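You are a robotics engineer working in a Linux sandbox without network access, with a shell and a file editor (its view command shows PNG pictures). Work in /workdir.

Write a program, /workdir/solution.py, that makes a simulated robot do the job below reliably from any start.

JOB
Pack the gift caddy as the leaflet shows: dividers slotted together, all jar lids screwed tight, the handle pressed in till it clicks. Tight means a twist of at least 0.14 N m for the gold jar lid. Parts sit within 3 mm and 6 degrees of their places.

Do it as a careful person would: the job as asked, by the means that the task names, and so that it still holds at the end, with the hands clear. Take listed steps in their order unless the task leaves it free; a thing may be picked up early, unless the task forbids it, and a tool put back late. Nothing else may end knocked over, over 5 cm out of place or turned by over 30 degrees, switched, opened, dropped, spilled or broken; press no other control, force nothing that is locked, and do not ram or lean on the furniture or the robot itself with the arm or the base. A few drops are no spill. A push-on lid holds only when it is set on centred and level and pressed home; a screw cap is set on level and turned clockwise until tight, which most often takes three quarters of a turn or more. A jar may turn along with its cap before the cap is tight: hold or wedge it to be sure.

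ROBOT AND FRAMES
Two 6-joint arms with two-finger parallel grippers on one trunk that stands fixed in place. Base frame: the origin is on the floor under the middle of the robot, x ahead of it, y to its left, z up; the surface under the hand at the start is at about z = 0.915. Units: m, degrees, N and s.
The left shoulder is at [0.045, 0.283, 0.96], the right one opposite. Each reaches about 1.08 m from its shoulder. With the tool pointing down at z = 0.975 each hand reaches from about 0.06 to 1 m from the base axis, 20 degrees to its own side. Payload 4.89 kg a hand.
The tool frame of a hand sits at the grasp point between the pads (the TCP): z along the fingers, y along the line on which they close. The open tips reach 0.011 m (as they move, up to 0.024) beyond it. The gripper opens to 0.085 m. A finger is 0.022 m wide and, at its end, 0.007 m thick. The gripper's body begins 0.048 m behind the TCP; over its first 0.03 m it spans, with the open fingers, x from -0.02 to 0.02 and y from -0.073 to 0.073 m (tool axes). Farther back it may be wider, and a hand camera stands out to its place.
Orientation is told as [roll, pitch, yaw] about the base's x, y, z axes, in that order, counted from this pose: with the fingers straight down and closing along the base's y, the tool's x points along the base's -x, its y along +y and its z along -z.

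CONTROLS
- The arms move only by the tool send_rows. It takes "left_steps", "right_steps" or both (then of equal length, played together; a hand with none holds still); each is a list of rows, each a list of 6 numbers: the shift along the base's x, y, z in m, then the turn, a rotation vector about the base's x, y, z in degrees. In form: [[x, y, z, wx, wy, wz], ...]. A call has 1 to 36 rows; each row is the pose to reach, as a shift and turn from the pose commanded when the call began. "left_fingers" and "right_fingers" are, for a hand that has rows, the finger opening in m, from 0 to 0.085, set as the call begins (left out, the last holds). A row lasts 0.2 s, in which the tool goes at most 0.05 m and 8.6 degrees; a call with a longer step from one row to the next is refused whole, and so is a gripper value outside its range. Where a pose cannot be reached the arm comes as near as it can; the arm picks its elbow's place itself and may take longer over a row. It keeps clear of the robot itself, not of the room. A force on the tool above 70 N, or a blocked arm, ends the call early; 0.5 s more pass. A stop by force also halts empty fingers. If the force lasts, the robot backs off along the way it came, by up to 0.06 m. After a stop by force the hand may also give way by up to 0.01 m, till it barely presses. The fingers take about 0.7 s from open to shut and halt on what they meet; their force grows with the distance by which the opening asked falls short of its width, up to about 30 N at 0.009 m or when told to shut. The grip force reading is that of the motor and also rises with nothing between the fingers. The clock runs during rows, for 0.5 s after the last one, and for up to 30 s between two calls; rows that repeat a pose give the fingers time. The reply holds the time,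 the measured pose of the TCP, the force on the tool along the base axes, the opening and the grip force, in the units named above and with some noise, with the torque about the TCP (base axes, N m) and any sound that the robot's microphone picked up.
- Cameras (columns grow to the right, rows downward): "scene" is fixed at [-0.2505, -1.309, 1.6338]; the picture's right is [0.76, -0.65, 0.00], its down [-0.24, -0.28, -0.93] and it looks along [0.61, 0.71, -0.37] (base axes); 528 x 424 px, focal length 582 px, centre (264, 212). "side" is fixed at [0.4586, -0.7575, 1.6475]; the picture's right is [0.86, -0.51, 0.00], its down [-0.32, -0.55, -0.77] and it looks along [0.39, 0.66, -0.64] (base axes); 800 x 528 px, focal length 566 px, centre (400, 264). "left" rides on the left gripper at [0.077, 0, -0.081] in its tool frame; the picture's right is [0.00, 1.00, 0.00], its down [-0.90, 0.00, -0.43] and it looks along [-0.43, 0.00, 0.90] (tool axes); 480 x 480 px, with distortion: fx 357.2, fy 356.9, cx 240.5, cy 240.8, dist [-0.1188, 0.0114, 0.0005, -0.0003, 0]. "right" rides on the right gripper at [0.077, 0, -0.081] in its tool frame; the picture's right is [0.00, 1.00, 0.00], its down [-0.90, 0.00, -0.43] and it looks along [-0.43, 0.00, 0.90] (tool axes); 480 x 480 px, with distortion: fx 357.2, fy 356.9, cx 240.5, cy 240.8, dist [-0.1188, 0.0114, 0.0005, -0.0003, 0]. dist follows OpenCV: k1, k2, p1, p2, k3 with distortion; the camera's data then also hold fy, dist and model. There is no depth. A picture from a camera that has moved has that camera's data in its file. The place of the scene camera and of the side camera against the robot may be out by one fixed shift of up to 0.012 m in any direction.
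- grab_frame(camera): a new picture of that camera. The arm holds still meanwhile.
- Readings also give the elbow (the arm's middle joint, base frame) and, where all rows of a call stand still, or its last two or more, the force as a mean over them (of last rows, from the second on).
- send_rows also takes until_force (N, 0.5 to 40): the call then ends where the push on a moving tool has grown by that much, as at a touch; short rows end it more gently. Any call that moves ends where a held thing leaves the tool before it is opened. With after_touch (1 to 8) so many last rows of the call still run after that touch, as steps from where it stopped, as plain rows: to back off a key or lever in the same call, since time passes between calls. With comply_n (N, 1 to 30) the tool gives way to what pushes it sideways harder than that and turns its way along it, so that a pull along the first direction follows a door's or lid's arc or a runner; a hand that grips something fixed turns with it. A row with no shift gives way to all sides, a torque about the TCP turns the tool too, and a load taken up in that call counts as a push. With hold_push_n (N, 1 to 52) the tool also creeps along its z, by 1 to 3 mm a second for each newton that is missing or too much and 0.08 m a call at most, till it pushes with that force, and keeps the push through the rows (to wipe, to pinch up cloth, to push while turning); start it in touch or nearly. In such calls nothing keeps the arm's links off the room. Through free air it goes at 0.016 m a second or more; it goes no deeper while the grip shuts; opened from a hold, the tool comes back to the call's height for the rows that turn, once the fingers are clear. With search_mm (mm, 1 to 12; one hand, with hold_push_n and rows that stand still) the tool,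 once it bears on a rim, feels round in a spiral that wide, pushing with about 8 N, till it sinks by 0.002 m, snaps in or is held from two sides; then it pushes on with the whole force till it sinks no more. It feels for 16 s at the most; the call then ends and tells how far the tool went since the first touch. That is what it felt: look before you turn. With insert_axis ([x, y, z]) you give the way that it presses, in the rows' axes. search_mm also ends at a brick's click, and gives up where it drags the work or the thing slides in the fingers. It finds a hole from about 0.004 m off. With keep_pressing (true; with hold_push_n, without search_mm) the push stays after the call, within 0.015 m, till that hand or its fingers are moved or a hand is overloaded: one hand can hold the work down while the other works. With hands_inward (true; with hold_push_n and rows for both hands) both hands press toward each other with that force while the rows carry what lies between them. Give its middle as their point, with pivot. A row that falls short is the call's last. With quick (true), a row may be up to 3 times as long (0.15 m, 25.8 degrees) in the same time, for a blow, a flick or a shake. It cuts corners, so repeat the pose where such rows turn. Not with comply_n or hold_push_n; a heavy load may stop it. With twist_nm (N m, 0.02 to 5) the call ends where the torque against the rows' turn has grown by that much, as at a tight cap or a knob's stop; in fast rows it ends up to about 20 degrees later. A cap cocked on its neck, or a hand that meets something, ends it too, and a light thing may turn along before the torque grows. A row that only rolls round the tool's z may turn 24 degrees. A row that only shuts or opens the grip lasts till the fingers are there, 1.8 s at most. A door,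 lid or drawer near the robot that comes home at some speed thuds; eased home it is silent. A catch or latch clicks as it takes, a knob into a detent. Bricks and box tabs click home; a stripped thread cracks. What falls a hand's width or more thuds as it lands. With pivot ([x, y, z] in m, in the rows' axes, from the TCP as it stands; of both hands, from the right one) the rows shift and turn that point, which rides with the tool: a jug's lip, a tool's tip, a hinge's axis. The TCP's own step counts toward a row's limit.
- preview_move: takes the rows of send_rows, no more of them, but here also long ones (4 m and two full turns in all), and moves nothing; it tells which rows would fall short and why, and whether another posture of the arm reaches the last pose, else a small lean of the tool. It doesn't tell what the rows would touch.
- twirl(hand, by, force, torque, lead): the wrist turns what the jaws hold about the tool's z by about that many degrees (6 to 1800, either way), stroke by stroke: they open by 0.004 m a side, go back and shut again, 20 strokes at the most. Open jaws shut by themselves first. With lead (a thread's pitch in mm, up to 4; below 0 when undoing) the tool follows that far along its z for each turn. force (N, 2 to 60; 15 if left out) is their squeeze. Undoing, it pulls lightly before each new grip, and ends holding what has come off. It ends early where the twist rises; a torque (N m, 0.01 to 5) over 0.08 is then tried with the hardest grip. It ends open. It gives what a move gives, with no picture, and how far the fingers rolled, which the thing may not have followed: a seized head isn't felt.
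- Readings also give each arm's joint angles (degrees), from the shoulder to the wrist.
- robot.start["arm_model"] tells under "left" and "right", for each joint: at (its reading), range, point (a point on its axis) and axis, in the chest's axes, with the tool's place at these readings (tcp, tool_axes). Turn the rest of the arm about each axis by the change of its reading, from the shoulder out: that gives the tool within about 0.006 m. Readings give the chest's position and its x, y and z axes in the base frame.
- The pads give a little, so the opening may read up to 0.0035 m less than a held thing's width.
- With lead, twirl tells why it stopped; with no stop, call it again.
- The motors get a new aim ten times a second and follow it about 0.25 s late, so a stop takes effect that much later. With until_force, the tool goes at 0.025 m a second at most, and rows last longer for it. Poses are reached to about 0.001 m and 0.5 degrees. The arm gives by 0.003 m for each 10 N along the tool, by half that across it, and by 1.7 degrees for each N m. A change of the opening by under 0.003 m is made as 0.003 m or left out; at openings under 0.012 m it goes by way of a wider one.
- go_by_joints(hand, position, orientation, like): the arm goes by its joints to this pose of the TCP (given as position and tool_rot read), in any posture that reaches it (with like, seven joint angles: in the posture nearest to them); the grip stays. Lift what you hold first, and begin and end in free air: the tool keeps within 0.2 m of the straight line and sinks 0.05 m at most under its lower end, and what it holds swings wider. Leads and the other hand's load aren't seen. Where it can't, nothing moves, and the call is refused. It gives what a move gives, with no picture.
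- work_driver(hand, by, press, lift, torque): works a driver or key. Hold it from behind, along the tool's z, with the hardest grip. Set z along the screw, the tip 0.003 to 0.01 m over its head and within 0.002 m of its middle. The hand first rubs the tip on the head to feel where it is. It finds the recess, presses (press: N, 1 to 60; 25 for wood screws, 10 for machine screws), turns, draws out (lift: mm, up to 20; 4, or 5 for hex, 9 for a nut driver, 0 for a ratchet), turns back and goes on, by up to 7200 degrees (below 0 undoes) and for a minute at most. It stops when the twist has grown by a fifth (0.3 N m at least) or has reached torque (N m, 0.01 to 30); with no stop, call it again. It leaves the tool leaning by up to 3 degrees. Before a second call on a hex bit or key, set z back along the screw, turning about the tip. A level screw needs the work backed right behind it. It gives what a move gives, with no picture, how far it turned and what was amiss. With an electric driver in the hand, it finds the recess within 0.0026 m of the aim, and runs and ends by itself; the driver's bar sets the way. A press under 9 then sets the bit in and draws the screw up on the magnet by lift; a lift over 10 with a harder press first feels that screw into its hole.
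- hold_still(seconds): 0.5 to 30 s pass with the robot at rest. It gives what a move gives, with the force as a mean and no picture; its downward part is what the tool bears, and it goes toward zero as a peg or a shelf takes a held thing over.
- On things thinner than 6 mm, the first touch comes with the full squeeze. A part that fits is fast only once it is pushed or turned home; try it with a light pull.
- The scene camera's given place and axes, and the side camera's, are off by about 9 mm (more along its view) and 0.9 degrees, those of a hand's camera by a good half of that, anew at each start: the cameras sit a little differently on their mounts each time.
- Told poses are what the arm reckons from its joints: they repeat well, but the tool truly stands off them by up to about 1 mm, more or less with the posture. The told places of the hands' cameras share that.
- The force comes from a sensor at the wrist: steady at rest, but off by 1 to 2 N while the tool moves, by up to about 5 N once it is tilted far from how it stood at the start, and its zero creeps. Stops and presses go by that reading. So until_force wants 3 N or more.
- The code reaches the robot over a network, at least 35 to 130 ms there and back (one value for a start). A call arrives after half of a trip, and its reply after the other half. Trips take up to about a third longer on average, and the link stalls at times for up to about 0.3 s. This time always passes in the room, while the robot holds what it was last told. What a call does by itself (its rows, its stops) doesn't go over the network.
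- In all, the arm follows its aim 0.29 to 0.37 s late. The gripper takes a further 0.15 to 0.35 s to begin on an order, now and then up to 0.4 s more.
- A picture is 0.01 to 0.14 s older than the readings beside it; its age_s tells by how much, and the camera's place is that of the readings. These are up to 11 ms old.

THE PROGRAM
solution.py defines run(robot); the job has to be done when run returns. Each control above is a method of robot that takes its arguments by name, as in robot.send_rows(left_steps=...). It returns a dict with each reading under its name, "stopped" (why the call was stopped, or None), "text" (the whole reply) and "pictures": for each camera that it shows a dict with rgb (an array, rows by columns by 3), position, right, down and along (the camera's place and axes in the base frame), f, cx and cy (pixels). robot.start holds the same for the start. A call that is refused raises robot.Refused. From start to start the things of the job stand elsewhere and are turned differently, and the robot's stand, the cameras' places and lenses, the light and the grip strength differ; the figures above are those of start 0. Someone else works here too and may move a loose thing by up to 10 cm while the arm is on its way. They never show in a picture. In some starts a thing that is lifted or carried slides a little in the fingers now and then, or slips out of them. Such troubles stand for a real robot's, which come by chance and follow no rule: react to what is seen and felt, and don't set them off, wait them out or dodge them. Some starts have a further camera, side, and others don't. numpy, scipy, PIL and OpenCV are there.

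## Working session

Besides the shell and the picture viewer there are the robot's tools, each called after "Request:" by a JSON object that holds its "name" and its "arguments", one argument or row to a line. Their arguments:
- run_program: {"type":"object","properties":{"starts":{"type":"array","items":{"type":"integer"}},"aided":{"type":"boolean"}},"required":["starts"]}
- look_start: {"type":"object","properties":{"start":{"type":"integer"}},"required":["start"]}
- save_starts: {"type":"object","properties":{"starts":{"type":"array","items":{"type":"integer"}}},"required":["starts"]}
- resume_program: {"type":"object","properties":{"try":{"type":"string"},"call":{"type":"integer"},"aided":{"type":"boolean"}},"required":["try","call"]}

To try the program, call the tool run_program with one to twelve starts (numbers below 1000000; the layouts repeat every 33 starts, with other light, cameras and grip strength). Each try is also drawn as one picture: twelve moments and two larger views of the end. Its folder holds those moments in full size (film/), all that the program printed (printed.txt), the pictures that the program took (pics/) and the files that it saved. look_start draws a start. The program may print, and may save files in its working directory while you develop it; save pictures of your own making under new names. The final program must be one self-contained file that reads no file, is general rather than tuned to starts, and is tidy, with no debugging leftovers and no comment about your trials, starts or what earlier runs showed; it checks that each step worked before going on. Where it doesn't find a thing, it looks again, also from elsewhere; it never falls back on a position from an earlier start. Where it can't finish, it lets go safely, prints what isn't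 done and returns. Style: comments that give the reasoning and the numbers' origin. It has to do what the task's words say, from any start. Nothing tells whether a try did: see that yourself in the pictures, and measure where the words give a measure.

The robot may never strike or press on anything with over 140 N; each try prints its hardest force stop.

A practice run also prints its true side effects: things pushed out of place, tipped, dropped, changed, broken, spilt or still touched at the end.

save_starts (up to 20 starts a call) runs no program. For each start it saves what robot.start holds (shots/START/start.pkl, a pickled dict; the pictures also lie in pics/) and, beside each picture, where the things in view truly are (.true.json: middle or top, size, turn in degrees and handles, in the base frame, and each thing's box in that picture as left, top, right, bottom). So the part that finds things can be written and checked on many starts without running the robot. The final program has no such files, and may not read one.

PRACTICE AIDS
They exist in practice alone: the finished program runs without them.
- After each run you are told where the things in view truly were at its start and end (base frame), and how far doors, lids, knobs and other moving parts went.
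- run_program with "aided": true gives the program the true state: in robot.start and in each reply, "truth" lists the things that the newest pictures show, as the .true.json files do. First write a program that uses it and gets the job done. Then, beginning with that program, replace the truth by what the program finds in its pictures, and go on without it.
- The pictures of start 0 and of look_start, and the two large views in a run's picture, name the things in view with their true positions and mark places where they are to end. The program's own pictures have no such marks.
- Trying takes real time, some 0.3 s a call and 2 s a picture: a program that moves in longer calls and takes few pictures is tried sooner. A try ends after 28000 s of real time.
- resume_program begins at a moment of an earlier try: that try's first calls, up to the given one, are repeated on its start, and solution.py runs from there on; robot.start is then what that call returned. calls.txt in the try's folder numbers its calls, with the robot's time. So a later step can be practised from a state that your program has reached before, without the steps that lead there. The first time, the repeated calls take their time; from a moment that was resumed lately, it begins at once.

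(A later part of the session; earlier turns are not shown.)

```bash
cd /workdir/dev; cat p80_job.py z_dev.py offline.py; cat ../lg.sh; cat ../tmp/ed.py ../tmp/vm.py ../tmp/rp.py ../tmp/t9.py
```

```text
# ---------------------------------------------------------------------------------------------
# Handling
# ---------------------------------------------------------------------------------------------

OVER_ALL = COUNTER + 0.15       # clears the caddy's uprights, the tallest thing on the way
OVER_PARTS = COUNTER + 0.115    # clears the bottles on the tray


class Job(Scene):
    def room(self, pose, width, points):
        """Distance between the hand at a pose and the nearest of the points."""
        near = pose.local(points[np.linalg.norm(points - pose([0, 0, -0.05]), axis=1) < 0.135])
        return hand_shape(round(1000 * width)).distance(near).min() if len(near) else 1.0

    def crowding(self, pose, width, points):
        """A cost that starts where less than 6 mm are left round the hand."""
        return (max(0.006 - self.room(pose, width, points), 0) / 0.002) ** 2

    def obstacles(self, *but):
        return np.concatenate([np.zeros((0, 3))] + [o.solid() for o in self.known() if o not in but])

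    def plan(self, part, goals):
        """Chooses the arm, the hold and one of the part's equivalent goals: within reach and with
        room for the fingers both where it is taken and where it is let go."""
        points, takes = self.obstacles(part, part.jar), []
        for arm, (hold, cost) in itertools.product(self.arms.values(), part.holds):
            at = part.pose @ hold
            if arm.reaches(at) and arm.reaches(at.moved(0.025 * UP)):
                cost += (arm.posture(at)[1] / 100) ** 2 + 3 * (arm.name != part.hand)
                takes.append((cost + self.crowding(at, part.width + 0.014, points), arm, hold))
        best = np.inf, None, None, None
        for cost, arm, hold in sorted(takes, key=lambda take: take[0]):
            for goal in goals if cost < best[0] else ():
                at = goal @ hold
                total = cost + (arm.posture(at)[1] / 130) ** 2
                if total < best[0] and arm.reaches(at) and arm.reaches(at.moved(0.15 * UP)):
                    total += self.crowding(at, part.width + 0.006, points)
                    if part.shape is LID:       # it gets its first turn in this grip
                        total += self.crowding(at.turned([0, 0, -FIRST_TURN], goal.p), part.width + 0.006, points)
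                    best = min(best, (total, arm, hold, goal), key=lambda b: b[0])
        if best[0] > 25:
            raise Trouble(f"there is no room to take the {part.name}")
        say("plan", part.name, round(best[0], 2), best[1].name, np.round(np.r_[yaw_and_lean((part.pose @ best[2]).R)]), np.round(np.r_[yaw_and_lean((best[3] @ best[2]).R)]))
        return best[1:]

    def travel(self, arm, goal, below, fingers=None):
        """Up, across and down, so that what hangs `below` the TCP passes over everything."""
        level = OVER_ALL + below
        if np.linalg.norm((goal.p - arm.p)[:2]) > 0.03:
            self.rise(arm, level - 0.035)
            over = arm.within_reach(goal.moved(max(level - goal.p[2], 0) * UP))
            via = arm.p + 0.2 * (over.p - arm.p)
            arm.go(over, [vec(*via[:2], max(via[2], level))], fingers)
        if arm.aim.gap(goal)[0] > 0.001 or arm.aim.gap(goal)[1] > 1:
            arm.go(goal, fingers=fingers)

    def grip(self, arm, part, hold):
        """Comes down on the part along the fingers and shuts them. Tells whether it is held."""
        at = part.pose @ hold
        arm.fingers(part.width + 0.016)
        if arm.feel(at.moved(-0.025 * at.R[:, 2]), 0.02, 5) is None and arm.feel(at, 0.004) is None:
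            width = arm.fingers(max(part.width - 0.012, 0))     # 9 mm short gives the full squeeze
            say("grip", part.name, width, arm.read("gripper_force"), "t", self.link.reply["t"])
            if -0.0045 < width - part.width < 0.003:
                arm.load, arm.held = part, hold.inverse
                if part.shape is HANDLE:
                    arm.held = Pose(arm.held.p, tool(yaw_and_lean(hold.R)[0]).T)
                return True
            arm.fingers(part.width + 0.016)
        return False

    def take(self, part, goals, watch_spot):
        """Grips the part after a fresh look at it. Gives the arm and the goal chosen."""
        if not part.sure:
            self.find(part, self.arms[part.hand])
        arm, hold, goal = self.plan(part, goals)
        self.watch(self.other(arm), watch_spot)
        at = part.pose @ hold
        self.travel(arm, arm.within_reach(at.moved(max(0.1, OVER_PARTS + 0.035 - at.p[2]) * UP)), 0.025, OPEN)
        tilt = 0.3 if part.pose.tilt < 3 else 2.0
        pose, rating = self.rate(part, part.pose, [arm.picture()], (0.003, 0.003, 0.0007, tilt, tilt, 2), (9, 5, 3, 2))
        note(part, pose, rating, "hover")
        if rating < 0.2:
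            raise Trouble(f"the {part.name} is not where it was")
        part.pose = pose
        if not self.grip(arm, part, hold):
            raise Trouble(f"the {part.name} could not be gripped")
        part.packed = False
        return arm, goal

    def fetch_caddy(self, caddy):
        """Brings the caddy to where both arms reach it, its heart toward the robot."""
        goal = Pose(WORK_SPOT, about_z(-90))
        arm, _ = self.take(caddy, [goal], WORK_SPOT)
        hold = arm.held.inverse
        arm.go(arm.pose.moved(0.02 * UP), step=0.01)
        # It is turned only once it is well clear of the leaflet and the parts.
        arm.go(Pose(WORK_SPOT + 0.02 * UP, caddy.pose.R) @ hold, step=0.02)
        arm.go(goal.moved(0.02 * UP) @ hold)
        say("down", arm.feel(goal @ hold, 0.002, 6))
        arm.let_go(0.025)
        self.rise(arm)
        view = self.other(arm).picture()
        caddy.pose, rating = self.rate(caddy, goal, [view], (0.005, 0.005, 0.001, 0.1, 0.1, 3), (10, 6, 3, 2), [self.hand_cover(arm)])
        note(caddy, caddy.pose, rating, "placed")
        if not (self.face_heart([view]) and abs(wrap(caddy.pose.yaw + 90)) < 15):
            raise Trouble("the caddy is not at the work spot with its heart in front")

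    def line_up(self, arm, seat, height):
        """Holds the part `height` over its seat, and corrects for how both cameras see it there."""
        part = arm.load
        for _ in range(4):
            arm.go((self.caddy.pose @ seat).moved(height * UP) @ arm.held.inverse)
            views = self.two_views(arm)
            pose, rating = self.rate_widely(part, part.pose, views, (0.004, 0.0015, 0.004, 1.5, 8, 1.5),
                                            [self.hand_cover(arm)], arm.R)
            note(part, pose, rating, "held")
            part.pose, arm.held = pose, arm.pose.inverse @ pose
            miss, twist = pose.gap((self.caddy.pose @ seat).moved(height * UP))
            say("miss", miss, twist)
            if miss < 0.004 and twist < 2:
                break
        arm.go((self.caddy.pose @ seat).moved(height * UP) @ arm.held.inverse)
        return self.caddy.pose @ seat @ arm.held.inverse

    def bring(self, part, seats, height):
        """Takes the part and lines it up over one of the seats. Gives the arm, that seat, and the
        pose of the tool with the part seated."""
        arm, goal = self.take(part, [self.caddy.pose @ seat for seat in seats], self.caddy.pose(part.seat.p))
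        seat = self.caddy.pose.inverse @ goal
        arm.go(arm.pose.moved(0.025 * UP), step=0.008)
        self.travel(arm, goal.moved(height * UP) @ arm.held.inverse, arm.held.p[2])
        return arm, seat, self.line_up(arm, seat, height)

    def lower(self, arm, home, dither):
        """Feels the part down to its seat. Where it meets an edge, it is tried again a little to
        the side, by each of the shifts in `dither`."""
        for shift in [np.zeros(3), *dither]:
            aim = home.moved(shift)
            arm.go(Pose([*aim.p[:2], arm.p[2] + 0.003 * shift.any()], aim.R))
            if arm.feel(aim.moved(0.004 * UP), 0.003) is None:
                arm.feel(aim.moved(-0.005 * UP), 0.001)
            say("down", (arm.p - home.p) * 1000, arm.force)
            if arm.p[2] - home.p[2] < 0.0025:
                return True
        return False

    def inspect(self, arm, part, seat):
        """Takes the hand off, and measures how far the part is from its seat (m and degrees)."""
        arm.go(arm.pose.moved(0.03 * UP), step=0.01)
        arm.go(arm.pose.moved(0.07 * UP), fingers=OPEN)
        part.pose, part.packed = self.caddy.pose @ seat, True
        views = self.two_views(arm)
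        part.pose, rating = self.rate(part, part.pose, views, (0.002, 0.002, 0.002, 1, 1, 1), more=[self.hand_cover(arm)])
        note(part, part.pose, rating, "packed")
        say("seat error", (self.caddy.pose.local(part.pose.p) - part.seat.p) * 1000, part.pose.gap(self.caddy.pose @ seat)[1])

    def put(self, part):
        height = 0.138 if part.shape is LONG else 0.055 if part.shape in (SHORT, TIN) else 0.06
        arm, seat, home = self.bring(part, part.seats(), height)
        if part.shape is LONG:
            centre = self.caddy.pose.p
            arm.go(arm.aim.turned([0, 0, 13], centre))
            say("slew", arm.feel(home.moved(0.046 * UP).turned([0, 0, 13], centre), 0.005))
            say("slew", arm.path(home.moved(0.046 * UP), sweep_step=1.5, until_force=5))
        x, y, _ = (self.caddy.pose @ seat).R.T
        self.lower(arm, home, [0.001 * x, -0.001 * x, 0.001 * y, -0.001 * y])
        arm.let_go(max(part.width + 0.006, 0.014))
        self.inspect(arm, part, seat)

    def set_lid(self, lid):
        """Sets the lid on its jar, as that truly stands, and starts the thread."""
        shift = self.caddy.pose.local(lid.jar.pose.p) - lid.jar.seat.p
        arm, seat, home = self.bring(lid, [seat.moved(shift * [1, 1, 0]) for seat in lid.seats()], 0.025)
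        if arm.feel(home.moved(0.008 * UP), 0.003) is None:
            arm.feel(home.moved(-0.006 * UP), 0.001)
        say("touch", (arm.p - home.p) * 1000)
        arm.press(10, FIRST_TURN)
        say("first", (arm.p - home.p) * 1000, arm.force, arm.torque)
        arm.let_go(lid.width + 0.007)
        self.inspect(arm, lid, seat)
        self.tighten(arm, lid)
        self.inspect(arm, lid, seat)

    def tighten(self, arm, lid):
        """Screws the lid down with the finger tips on its top. The push holds the jar fast on the
        caddy's floor, and no finger has to pass between the jar and its neighbours."""
        width, points = 0.028, self.obstacles(lid, lid.jar)
        top = lid.pose([0, 0, LID.height]) + tip_reach(width) * UP
        free = [yaw for yaw in range(-120, 121, 10) if arm.reaches(Pose(top, tool(yaw)))
                and self.room(Pose(top, tool(yaw)), width, points) > 0.004]
        span, first = max((next(n for n in range(0, 110, 10) if yaw - n - 10 not in free or n == 100), yaw) for yaw in free)
        say("free", free, span, first)
        stops = 0
        for _ in range(int(600 / span)):
            arm.go(Pose(top + 0.008 * UP, tool(first)), fingers=width)
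            arm.feel(Pose(top - 0.006 * UP, tool(first)), 0.001)
            rest = arm.torque[2]
            stopped = arm.press(32, span, twist_nm=0.2)
            say("stroke", (arm.p - top) * 1000, first - yaw_and_lean(arm.R)[0], arm.force, arm.torque[2] - rest, arm.width)
            self.other(arm).picture(); lidnote(top)
            arm.go(Pose(top + 0.008 * UP, arm.R), step=0.004)
            stops += bool(stopped)
            if stops == 2:
                return
        raise Trouble(f"{lid.name} does not get tight")

    def fit_handle(self, handle):
        arm, seat, home = self.bring(handle, handle.seats(), 0.03)
        centre = self.caddy.pose(seat.p)
        along = self.caddy.pose.R[:, 0] * np.sign(self.caddy.pose.R[1, 0]) * -arm.side
        hooked = home.turned(2.0 * np.cross(UP, along), centre).moved(0.003 * along)
        arm.go(hooked.moved(0.028 * UP))
        say("hook", arm.feel(hooked.moved(0.0165 * UP), 0.002), arm.force, arm.torque)
        self.two_views(arm)
        say("pull", arm.feel(hooked.moved(0.0165 * UP - 0.008 * along), 0.0005, 3), arm.force, arm.torque)
        shift = (arm.p - hooked.p) @ along + 0.003
        say("shift", shift * 1000)
        self.two_views(arm)
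        arm.feel(home.moved(shift * along + 0.012 * UP), 0.001)
        say("level", (arm.p - home.p) * 1000, arm.force, arm.torque)
        arm.feel(home.moved(shift * along - 0.003 * UP), 0.001)
        say("touch", (arm.p - home.p) * 1000, arm.force, arm.torque)
        self.two_views(arm)
        arm.press(12)
        say("pressed", (arm.p - home.p) * 1000, arm.force)
        arm.let_go(0.025)
        arm.go(arm.pose.moved(0.03 * UP), step=0.01)
        self.two_views(arm)
        top = Pose((self.caddy.pose @ seat)([0, 0, 0.014]) + tip_reach(0) * UP, tool(yaw_and_lean(arm.R)[0]))
        arm.go(top.moved(0.025 * UP), fingers=0)
        arm.feel(top.moved(-0.004 * UP), 0.001)
        say("top", (arm.p - top.p) * 1000, arm.force)
        for force in (15, 25, 35, 50):
            arm.press(force)
            say("pressed", force, (arm.p - top.p) * 1000, arm.force)
        arm.go(top.moved(0.01 * UP), step=0.004)
        self.inspect(arm, handle, seat)

    def attempt(self, step, part):
        """Does a step; after a mishap it lets go, looks for the part anew and starts over."""
        for _ in range(3):
            try:
                return step(part)
            except Trouble as trouble:
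                say("TROUBLE", trouble, *([part.pose.p, "t", self.link.reply["t"]] if isinstance(trouble, Dropped) else []))
                part.sure = False
                for arm in self.arms.values():
                    if arm.load or arm.p[2] < 1.09:
                        arm.let_go(part.width + 0.016)
                        self.rise(arm)
        say("GIVEUP", part.name)

    def steps(self):
        def how(part):
            return self.fit_handle if part.shape is HANDLE else self.set_lid if part.shape is LID else self.put
        return ([self.survey, lambda: self.attempt(self.fetch_caddy, self.caddy)]
                + [lambda part=part: self.attempt(how(part), part) for part in self.parts])


FIRST_TURN = 20


def say(*words):
    pass


def run(robot):
    for step in Job(robot).steps():
        step()

# ---- development wrapper ----
import pickle, os, time, traceback, copyreg
np.set_printoptions(precision=4, suppress=True, linewidth=170)
class _Robot:
    def __init__(s, r): s.r=r; s.start=r.start; s.Refused=r.Refused; s.n=0; s.truth={}; s.take(r.start)
    def take(s, rep):
        if 'truth' in rep: s.truth=rep['truth']
    def __getattr__(s, name):
        def f(**k):
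            s.n+=1; rep=getattr(s.r,name)(**k); s.take(rep)
            _C.write(f"#{s.n} {name} { {a:(len(b) if 'steps' in a else b) for a,b in k.items()} }\n{rep.get('text','')[:1500]}\n"); _C.flush()
            if rep.get('stopped'): say('  STOP', rep['stopped'][:200])
            for l in rep.get('text','').splitlines():
                if any(w in l.lower() for w in ('sound','click','thud','crack')): say('  SOUND', l[:200])
            return rep
        return f
_L=open('log.txt','w'); _C=open('replies.txt','w'); _R=None
def say(*w):
    _L.write(f"#{_R.n} "+' '.join(f'{x:.4f}' if isinstance(x,float) else str(x) for x in w)+'\n'); _L.flush()
_KEY={'lid':'lid','cocoa':'cocoa','tea':'tea t','long':'long','short':'short'}
def note(part,pose,rating,tag=''):
    if pose is None: return say(tag,part.name,'none')
    k=part.name.split()[0]; c=pose(part.shape.middle); err=''
    ts=[t for t in _R.truth if _KEY.get(k,k) in t['name']]
    if ts:
        t=min(ts,key=lambda t:np.linalg.norm(c[:2]-t['centre'][:2]))
        err=f"err {np.round((c-t['centre'])*1000,1)} {wrap(pose.yaw-t['yaw'],part.period or 360):.1f} tilt {t['tilt']}"
    say(tag,part.name,f'r={rating:.2f}',np.round(pose.p,4),f'{pose.yaw:.1f} t{pose.tilt:.1f}',err)
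def lidnote(c):
    say('   ',*[f"{t['name'][:9]} {np.round((t['centre']-c)*1000)} y{t['yaw']} t{t['tilt']}" for t in _R.truth if ('jar' in t['name']) and np.linalg.norm(c[:2]-t['centre'][:2])<.02])
def _picture(self):
    shot=self.link.robot.grab_frame(camera=self.name)["pictures"][self.name]
    pickle.dump(dict(shot=shot,p=self.p,R=self.R,width=self.width,arm=self.name,mount=self.mount,gain=self.gain,truth=_R.truth),open(f'v{_R.n:04d}.pkl','wb'))
    return View(shot,self)
Arm.picture=_picture
def _state(job):
    return dict(arms={n:(a.mount,a.gain) for n,a in job.arms.items()},model=job.link.robot.start['arm_model'],chest=job.link.robot.start['chest position'],
                parts=[{k:((v.p,v.R) if isinstance(v,Pose) else v) for k,v in vars(p).items() if k in('pose','packed','done','label','sure')} for p in [job.caddy,*job.parts]],reply={k:v for k,v in job.link.reply.items() if k!='pictures'})
def run(robot):
    global _R
    _R=R=_Robot(robot); first=0
    if RESUME:
        S=pickle.load(open(RESUME,'rb')); R.start={**S['reply'],**R.start,'arm_model':S['model'],'chest position':S['chest']}; R.n=S['n']; first=S['step']
    job=Job(R)
    if RESUME:
        for n,(m,g) in S['arms'].items(): job.arms[n].mount,job.arms[n].gain=m,g
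        for p,d in zip([job.caddy,*job.parts],S['parts']):
            p.sure=d['pose'] is not None
            for k,v in d.items(): setattr(p,k,Pose(*v) if k=='pose' and v is not None else v)
    try:
        for i,step in enumerate(job.steps()):
            if i<first: continue
            if i>=LAST: break
            pickle.dump({**_state(job),'n':R.n,'step':i},open(f's{i}.pkl','wb')); say('==== step',i,'t',job.link.reply.get('t'),'cpu',round(time.process_time()))
            step()
    except Exception:
        say(traceback.format_exc()); print(traceback.format_exc()[-600:])
import pickle,glob,os,sys,time,types
src=''.join(open(f).read() for f in sorted(glob.glob('/workdir/dev/p[0-9]*.py')))
exec(compile(src,'parts','exec'))
np.set_printoptions(precision=4,suppress=True,linewidth=170)
def load(run): return pickle.load(open(run+'/data.pkl','rb'))
def mkview(d,mount=None,gain=np.ones(3)):
    arm=types.SimpleNamespace(p=d['p'],R=d['R'],width=d['width'],gain=gain,mount=np.zeros(6) if mount is None else mount)
    return View(d['shot'],arm)
def mounts(run):
    f=run+'/mounts.pkl'
    if not os.path.exists(f):
        S=load(run)['shots']
        pickle.dump({h:solve_mount([mkview(S[f'{h[0]}cal{i}']) for i in range(5)])[0] for h in('left','right')},open(f,'wb'))
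    return pickle.load(open(f,'rb'))
def views(run):
    D=load(run); M=mounts(run)
    G={h:counter_gain([mkview(D['shots'][f'{h[0]}cal{i}'],M[h]) for i in range(5)]) for h in M}
    return {k:mkview(d,M[d['arm']],G[d['arm']]) for k,d in D['shots'].items()},D['truth']
def bgr(v,sc=1): return cv2.resize(np.ascontiguousarray(v.rgb[...,::-1].astype(np.uint8)),None,fx=sc,fy=sc,interpolation=cv2.INTER_CUBIC)
def dots(im,px,col,sc=1,r=1):
    for u,w in np.reshape(px,(-1,2)):
        if abs(u)<5000 and abs(w)<5000: cv2.circle(im,(int((u+.5)*sc*16-8),int((w+.5)*sc*16-8)),int(r*16),col,-1,cv2.LINE_AA,4)
def grid_im(ims,cols):
    ims=list(ims); H=max(i.shape[0] for i in ims); W=max(i.shape[1] for i in ims)
    ims=[cv2.copyMakeBorder(i,0,H-i.shape[0],0,W-i.shape[1],cv2.BORDER_CONSTANT) for i in ims]
    while len(ims)%cols: ims.append(ims[0]*0)
    return np.vstack([np.hstack(ims[i:i+cols]) for i in range(0,len(ims),cols)])
def ortho(v,o,ex,ey,xr,yr,s=5,step=10):
    """rectify onto plane o+a*ex+b*ey, ranges in mm, b upward"""
    a=np.arange(xr[0],xr[1],1/s); b=np.arange(yr[1],yr[0],-1/s); A,B=np.meshgrid(a,b)
    P=o+A[...,None]/1000*np.array(ex)+B[...,None]/1000*np.array(ey)
    px=v.project(P).astype(np.float32)
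    im=cv2.remap(v.rgb.astype(np.float32),px,None,cv2.INTER_CUBIC)[...,::-1].clip(0,255).astype(np.uint8).copy()
    for x in range(int(np.ceil(xr[0]/step))*step,int(xr[1]),step):
        for y in range(int(np.ceil(yr[0]/step))*step,int(yr[1]),step):
            cv2.circle(im,(int(round((x-xr[0])*s)),int(round((yr[1]-y)*s))),1,(255,255,0),-1)
        cv2.putText(im,str(x),(int((x-xr[0])*s)-8,im.shape[0]-3),0,.35,(255,255,255),1)
    for y in range(int(np.ceil(yr[0]/step))*step,int(yr[1]),step): cv2.putText(im,str(y),(0,int((yr[1]-y)*s)+3),0,.35,(255,255,255),1)
    return im
def vload(run,n):
    d=pickle.load(open(f'{run}/v{n:04d}.pkl','rb')); v=mkview(d,d['mount'],d['gain']); v.truth=d['truth']; v.arm=d['arm']; return v
def rot(im): return np.ascontiguousarray(im[::-1,::-1])
def overlay(v,items,sc=1.5):
    im=bgr(v,sc)
    for sh,P in items: dots(im,v.project(P(shown_edges(sh,P,v)[0])),(0,255,255),sc,.8)
    return rot(im)
def crop(v,items,c,R,size=360):
    u,w=v.project(c); k=size/2/R
    M=np.float32([[-k,0,size/2+k*u],[0,-k,size/2+k*w]])
    im=cv2.warpAffine(v.rgb[...,::-1].astype(np.uint8).copy(),M,(size,size),flags=cv2.INTER_CUBIC)
    for sh,P in items: dots(im,v.project(P(shown_edges(sh,P,v)[0]))@M[:,:2].T+M[:,2],(255,255,0),1,1)
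    return im
KEY={'lid':'lid','cocoa':'cocoa','tea':'tea t','long':'long','short':'short'}
def truth_of(part,truth):
    k=part.name.split()[0]; return [t for t in truth if KEY.get(k,k) in t['name']]
def true_pose(part,t):
    R=about_z(t['yaw']); mid=np.array([0,0,.033]) if part.shape is JAR else np.array([0,0,.068]) if part.shape is CADDY else part.shape.middle
    return Pose(np.array(t['centre'])-R@mid,R)
def scene():
    s=Scene.__new__(Scene); s.caddy,s.parts=caddy_part(),leaflet_parts(); return s
def survey_views(run,ns=(12,14,16,18,20,22,34,36,38,40,42,44)):
    vs=[vload(run,n) for n in ns]; T={}
    import json
    s=int(run.split('start')[-1])
    for v in vs:
        for t in v.truth: T[t['name'],tuple(np.round(t['centre'],2))]=t
    return vs,list(T.values())
#!/bin/bash
cat /workdir/runs/$1*/log.txt | grep -v -e 'side caddy' -e 'own caddy' -e 'force on the tool changed' -e ' miss ' | cut -c1-${2:-150}
def sub(f,*pairs):
    f='/workdir/dev/'+f; s=open(f).read()
    for a,b in zip(pairs[::2],pairs[1::2]):
        assert a in s,(f,a[:60]); s=s.replace(a,b)
    open(f,'w').write(s)
def between(f,a,b,new):
    f='/workdir/dev/'+f; s=open(f).read(); i=s.index(a); j=s.index(b,i+1) if b else len(s)
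    open(f,'w').write(s[:i]+new+s[j:])
# vm.py run scale cols n...
import sys,pickle,cv2,numpy as np,glob
run=glob.glob(f'/workdir/runs/{sys.argv[1]}*')[0]; sc=float(sys.argv[2]); cols=int(sys.argv[3]); ims=[]
for n in sys.argv[4:]:
    d=pickle.load(open(f'{run}/v{int(n):04d}.pkl','rb'))
    im=cv2.resize(np.ascontiguousarray(d['shot']['rgb'][::-1,::-1,::-1]),None,fx=sc,fy=sc,interpolation=cv2.INTER_CUBIC); cv2.putText(im,n,(5,15),0,.5,(0,255,255),1); ims.append(im)
while len(ims)%cols: ims.append(ims[0]*0)
cv2.imwrite('/workdir/tmp/a.png',np.vstack([np.hstack(ims[i:i+cols]) for i in range(0,len(ims),cols)]))
# rp.py run a b hand : short table of replies
import sys,re,glob
run=glob.glob(f'/workdir/runs/{sys.argv[1]}*')[0]; a,b=int(sys.argv[2]),int(sys.argv[3]); h=sys.argv[4]
for blk in open(run+'/replies.txt').read().split('\n#'):
    n=int(blk.lstrip('#').split()[0])
    if a<=n<=b and 'grab_frame' not in blk.split('\n')[0]:
        g=lambda k:(re.search(h+'_'+k+r'[^:]*: (.*)',blk) or [0,''])[1].replace(' ','')
        print(blk.split('\n')[0].replace("'",'').replace('send_rows ','').replace(h+'_','')[:95],'|',g('position'),g('tool_rot'),'F',g('wrist_force'),'T',g('ft_torque'),g('width'))
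import sys; sys.path.insert(0,'/workdir/dev')
from offline import *
for run in sys.argv[1:]:
    if run<'007':
        V,T=views('/workdir/runs/'+run); vs=[v for k,v in V.items() if 'cal' not in k]
        T=T if isinstance(T,list) else T
    else: vs,T=survey_views('/workdir/runs/'+run)
    S=scene(); t0=time.process_time(); out=[]
    maps=Maps(vs,*AREA)
    for part in [S.caddy,*S.parts[4:16],*S.parts[:4],S.parts[16]]:
        pose,r=S.search(part,maps); part.pose=pose
        ts=truth_of(part,T); e=min([np.linalg.norm((true_pose(part,t).p-pose.p)[:2])*1000 for t in ts],default=-1) if pose else 999
        out.append(f'{part.name[:4]} {r:.2f}'+(f'!{e:.0f}' if e>3 else '')+(f't{pose.tilt:.0f}' if pose and pose.tilt>3 else ''))
    out.append('| false:')
    for part in [S.caddy,S.parts[0],S.parts[1],*S.parts[4:13],S.parts[16]]:
        if part.pose is None: continue
        twin=Part(part.name,part.shape,part.colour,'',(0,0,0,0),part.period,0,[]); twin.pose=part.pose
        S.parts.append(twin); pose,r=S.search(part,maps); S.parts.pop()
        if r>.12: out.append(f'{part.name[:4]} {r:.2f}@{pose.p[0]:.2f},{pose.p[1]:.2f}')
    print(run[4:],*out,f'| {time.process_time()-t0:.0f}s',flush=True)
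```

View /workdir/start0/pics/000_side.png

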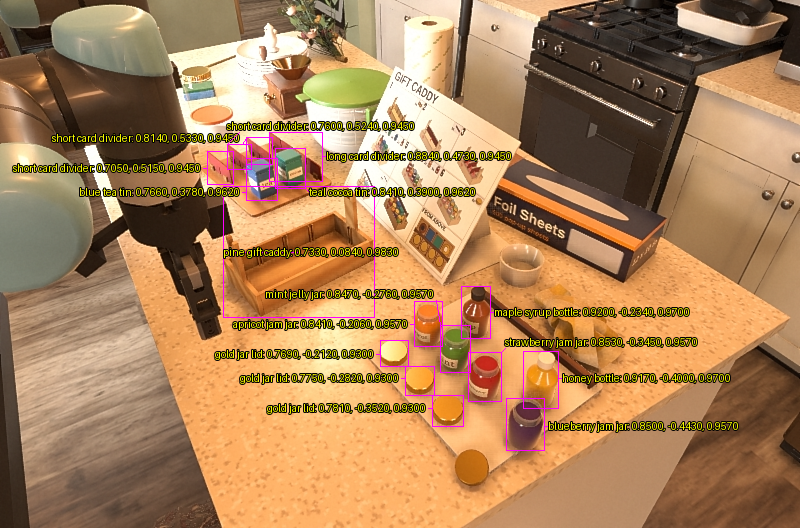

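```bash
cd /workdir; ls runs; ./lg.sh 016 130 | head -150; du -sh runs; df -h /workdir | tail -1; free -m
```

```text
003_start10
004_start0
005_start0
005_start10
006_start13
006_start15
006_start17
006_start18
006_start19
006_start29
006_start31
006_start5
007_start5
008_start0
009_start0
010_start0
011_start0
012_start0
013_start0
014_start0
015_start0
016_start0
017_start1
017_start2
017_start3
017_start4
017_start5
017_start6
#320 ==== step 14 t 629.3000 cpu 0
#320 plan lid 1 0.0100 right [10.  0.  0. -0.] [50.  0.  0. -0.]
#324 hover lid 1 r=0.75 [ 0.769  -0.2125  0.9249] -0.0 t0.0 err [-0.  -0.5  1.5] 85.0 tilt 0
#328 grip lid 1 0.0461 30.1
#335 held lid 1 r=0.72 [0.5395 0.1207 1.0041] 40.5 t1.5 err [ 0.4  0.6 -0.3] 85.5 tilt 0
#338 touch [ 0.5148 -0.0913  0.7491]
#339 first [-0.9852 -0.0913 -0.4509] [-2.8 -2.9  9.2] [0.14 0.19 0.02]
#345 packed lid 1 r=0.58 [0.5395 0.1208 0.9812] 40.3 t0.2 err [ 1.6 -0.2 -0.2] 105.3 tilt 0
#345 seat error [-0.542  -0.357   0.4667] 0.0770
#345 free [-120, -110, -100, -90, 20, 30, 40, 50, 60, 70, 80, 90] 70 90
#348 stroke [-0.1761  0.0069 -0.3328] 69.9003 [-4.  -2.7 32.2] 0.0300 0.0272
#349     strawberr [ -1.   0. -62.] y-47.0 t0 gold jar  [ -1.   0. -31.] y-135.0 t0
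#350   STOP stopped in row 7 (right hand): the held thing left the tool; the commanded pose is now the measured one
#354 stroke [ 0.1239 -0.4931 -0.8328] 69.7998 [-2.6 -3.5 31.9] 0.0300 0.0259
#355     strawberr [ -1.   0. -62.] y-47.0 t0 gold jar  [ -1.   0. -31.] y155.0 t0
#356   STOP stopped in row 7 (right hand): the held thing left the tool; the commanded pose is now the measured one
#360 stroke [-0.1761  0.6069 -2.5328] 69.8991 [-2.4 -2.5 27.6] -0.0600 0.0291
#361     strawberr [  0.   0. -62.] y-48.0 t0 gold jar  [  0.   0. -32.] y85.0 t0
#362   STOP stopped in row 8 (right hand): the held thing left the tool; the commanded pose is now the measured one
#366   STOP stopped in row 18 (right hand): the torque grew by the amount asked; the commanded pose is now the measured one
#366 stroke [ 0.9239  0.7069 -1.2328] 33.7003 [ 0.5 -1.8  3.7] -0.0200 0.0243
#367     strawberr [  0.   1. -62.] y-47.0 t0 gold jar  [  0.   1. -32.] y51.0 t0
#372   STOP stopped in row 11 (right hand): the torque grew by the amount asked; the commanded pose is now the measured one
#372 stroke [ 0.3239  0.6069 -1.2328] 1.5002 [-1.4 -0.4  4.4] -0.0100 0.0237
#373     strawberr [  1.   1. -62.] y-46.0 t0 gold jar  [  1.   1. -32.] y49.0 t0
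#379 packed lid 1 r=0.54 [0.5403 0.123  0.9799] 40.2 t0.3 err [-0.7  1.   0.5] -8.8 tilt 0
#379 seat error [-2.2929  0.2732 -0.7821] 0.1528
#379 ==== step 15 t 750.9000 cpu 2
#379 plan lid 2 3.2500 right [10.  1. -8.  0.] [50.  6. -5.  0.]
#383 hover lid 2 r=0.51 [ 0.7822 -0.3521  0.9233] -0.0 t0.1 err [ 1.2 -0.1 -0.1] 85.0 tilt 0
#387 grip lid 2 0.0461 29.0
#394 held lid 2 r=0.77 [0.5391 0.0609 1.0052] 40.2 t0.8 err [ 1.1 -0.2 -0.2] 89.2 tilt 0
#397 touch [-0.3777 -0.1214  1.4213]
#398 first [1.1223 0.1786 1.1213] [ 0.8 -2.7  8.5] [-0.2  -0.17  0.02]
#404 packed lid 2 r=0.69 [0.5406 0.062  0.9811] 40.2 t0.2 err [ 1.6 -2.  -0.3] 108.2 tilt 0
#404 seat error [-2.0379  0.3102  0.2974] 0.1160
#404 free [-120, -110, -100, -90, -80, -70, -60, -50, -40, -30, -20, -10, 0, 10, 20, 30, 40, 50, 60, 70, 80, 90, 100, 110, 120] 10
#407 stroke [-1.4344  1.1394 -0.4641] 99.7999 [-6.2 -0.7 32.8] 0.0400 0.0259
#408     apricot j [ -1.   2. -62.] y-73.0 t0 gold jar  [  0.   2. -31.] y-168.0 t0
#409   STOP stopped in row 7 (right hand): the held thing left the tool; the commanded pose is now the measured one
#413 stroke [ 0.5656  2.4394 -1.5641] 99.6984 [-1.   2.4 31.8] 0.0300 0.0264
#414     apricot j [  1.   2. -62.] y-75.0 t0 gold jar  [  1.   1. -32.] y92.0 t0
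#415   STOP stopped in row 8 (right hand): the held thing left the tool; the commanded pose is now the measured one
#419   STOP stopped in row 22 (right hand): the torque grew by the amount asked; the commanded pose is now the measured one
#419 stroke [ 1.0656  1.0394 -1.4641] 52.9004 [ 0.4 -1.   4. ] -0.0100 0.0253
#420     apricot j [  1.   0. -62.] y-76.0 t0 gold jar  [  1.   0. -32.] y41.0 t0
#425   STOP stopped in row 11 (right hand): the torque grew by the amount asked; the commanded pose is now the measured one
#425 stroke [-0.0344  0.8394 -1.7641] 2.2998 [ 0.  -1.   4.7] -0.0400 0.0280
#426     apricot j [  1.   0. -62.] y-75.0 t0 gold jar  [  1.   0. -33.] y36.0 t0
#432 packed lid 2 r=0.61 [0.5411 0.0634 0.9804] 40.1 t0.2 err [-1.9  1.4  1. ] 3.1 tilt 0
#432 seat error [-3.1573  1.0001 -0.464 ] 0.1768
#432 ==== step 16 t 894.5000 cpu 39
#432 plan lid 3 2.9000 right [-0.  0. -8.  0.] [50.  6. -5.  0.]
#436 hover lid 3 r=0.54 [ 0.7762 -0.2823  0.9237] -0.0 t0.1 err [ 1.2 -0.3  0.3] 85.0 tilt 0
#440 grip lid 3 0.0461 29.5
#447 held lid 3 r=0.65 [0.5394 0.0004 1.0049] 49.9 t1.5 err [ 0.5  0.5 -1.5] 84.9 tilt 0
#450 touch [0.0658 0.4072 0.8039]
#451 first [1.0658 0.2072 0.5039] [ 1.8 -1.3  8.5] [-0.01 -0.17  0.06]
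#457 packed lid 3 r=0.63 [0.541  0.0003 0.9819] 50.2 t0.4 err [ 1.1 -0.8  0.5] 104.2 tilt 0
#457 seat error [-0.739   0.3471  0.8835] 0.1245
#457 free [-120, -110, -100, -90, -80, -70, -60, -50, -40, -30, -20, -10, 0, 10, 20, 30, 40, 50, 60, 70, 80, 90, 100, 110, 120] 10
#460 stroke [ 0.0972  1.294  -1.3059] 99.6997 [-4.1 -0.4 33.2] 0.0200 0.0269
#461     blueberry [  1.   2. -63.] y-145.0 t0 gold jar  [  1.   2. -32.] y-154.0 t0
#462   STOP stopped in row 7 (right hand): the held thing left the tool; the commanded pose is now the measured one
#466 stroke [ 0.5972  1.594  -2.5059] 99.7986 [-1.1  2.1 32.9] 0.0400 0.0264
#467     blueberry [  1.   1. -63.] y-146.0 t0 gold jar  [  1.   1. -33.] y106.0 t0
#468   STOP stopped in row 8 (right hand): the held thing left the tool; the commanded pose is now the measured one
#472   STOP stopped in row 20 (right hand): the torque grew by the amount asked; the commanded pose is now the measured one
#472 stroke [ 0.6972  1.294  -2.1059] 41.7003 [-0.1 -0.6  3. ] -0.0200 0.0248
#473     blueberry [  1.   1. -63.] y-147.0 t0 gold jar  [  1.   1. -33.] y64.0 t0
#478   STOP stopped in row 11 (right hand): the torque grew by the amount asked; the commanded pose is now the measured one
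#478 stroke [-0.1028  0.794  -2.9059] 2.9003 [ 0.3 -1.5  5.2] -0.0300 0.0317
#479     blueberry [  2.   1. -63.] y-145.0 t0 gold jar  [  2.   1. -33.] y60.0 t0
#480   STOP stopped in row 4 (right hand): the held thing left the tool; the commanded pose is now the measured one
#485 packed lid 3 r=0.64 [0.5412 0.002  0.9801] 50.1 t0.3 err [-1.8  1.   0.7] -9.9 tilt 0
#485 seat error [-2.0331  0.8231 -0.7688] 0.2345
#485 ==== step 17 t 1036.7000 cpu 73
#485 plan lid 4 0.2400 right [-10.   0.  -0.   0.] [-40.   0.   0.  -0.]
#489 hover lid 4 r=0.45 [ 0.7568 -0.4474  0.9228] -0.0 t0.0 err [ 213.8 -448.4  -56.6] -60.0 tilt 0
#493 grip lid 4 0.0472 30.0
#500 held lid 4 r=0.22 [ 0.5406 -0.0602  1.0059] -29.8 t0.9 err [ -2.4 -61.2  26.5] -89.8 tilt 0
#503 touch [-0.4166 -0.0606  5.5476]
#504 first [-0.2166 -0.0606  5.2476] [-0.5 -1.5 11. ] [0.04 0.3  0.04]
#510 packed lid 4 r=0.10 [ 0.539  -0.0607  0.9797] -29.9 t0.1 err [ -4.  -61.7   0.3] -89.9 tilt 0
#510 seat error [-0.5819 -1.5437 -0.7862] 0.0618
#510 free [-90, -80, -70, -60, -50, -40, -30, -20, 90, 100, 110, 120] 70 -20
#514   STOP stopped in row 21 (right hand): the torque grew by the amount asked; the commanded pose is now the measured one
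#514 stroke [-0.037   3.1064 -8.7476] 44.8074 [-0.9 -1.8  3.9] -0.0300 0.0323
#515     mint jell [  4.   7. -60.] y-118.0 t0
#520   STOP stopped in row 10 (right hand): the torque grew by the amount asked; the commanded pose is now the measured one
#520 stroke [ 0.663  -0.4936 -8.9476] 0.6988 [ 0.2 -4.4  3.1] -0.0100 0.0240
#521     mint jell [  3.   7. -60.] y-125.0 t1
#527 packed lid 4 r=0.03 [ 0.5408 -0.0587  0.9795] -29.8 t0.1 err [ -2.1 -59.7   0.1] -89.8 tilt 0
#527 seat error [-2.14    0.2128 -0.8461] 0.1599
#527 ==== step 18 t 1113.8000 cpu 74
#553  handle r=0.63 [ 0.994  -0.2931  0.9234] 94.9 t0.0 
#553 plan handle 4.7000 right [-85.   1. -15.   0.] [90.  0. 15. -0.]
#557 hover handle r=0.69 [ 0.9928 -0.2989  0.9239] 94.9 t0.1 
#561 grip handle 0.0120 29.7
#569 held handle r=0.58 [0.5708 0.0291 1.0646] -89.8 t0.4 
#572 touch [ 0.2708  0.2405 16.7531] [ 1.  -0.7  0.9]
#575 pressed [0.4708 0.0405 8.7531] [ 1.6 -2.  11.1]
#582 top [ 0.2794  0.1799 12.1   ] [ 0.1 -0.6  0.7]
#583 pressed 15 [ 0.1794  0.0799 12.    ] [-0.4 -0.9 14.2]
#584 pressed 25 [ 0.0794  0.0799 11.9   ] [-0.7 -1.  24. ]
#585 pressed 35 [-0.0206  0.1799 11.8   ] [-1.3 -1.1 33.9]
#586 pressed 50 [-0.1206  0.1799 11.7   ] [-2.4 -1.6 49.5]
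#593 packed handle r=0.09 [0.5714 0.0299 1.0344] -90.0 t0.5 
#593 seat error [-0.1325  0.7012  1.0444] 0.3315
1.3G	runs
/dev/vda        252G  2.9G   79G   4% /
               total        used        free      shared  buff/cache   available
Mem:            3984         327        3709          13         143        3657
Swap:              0           0           0
```

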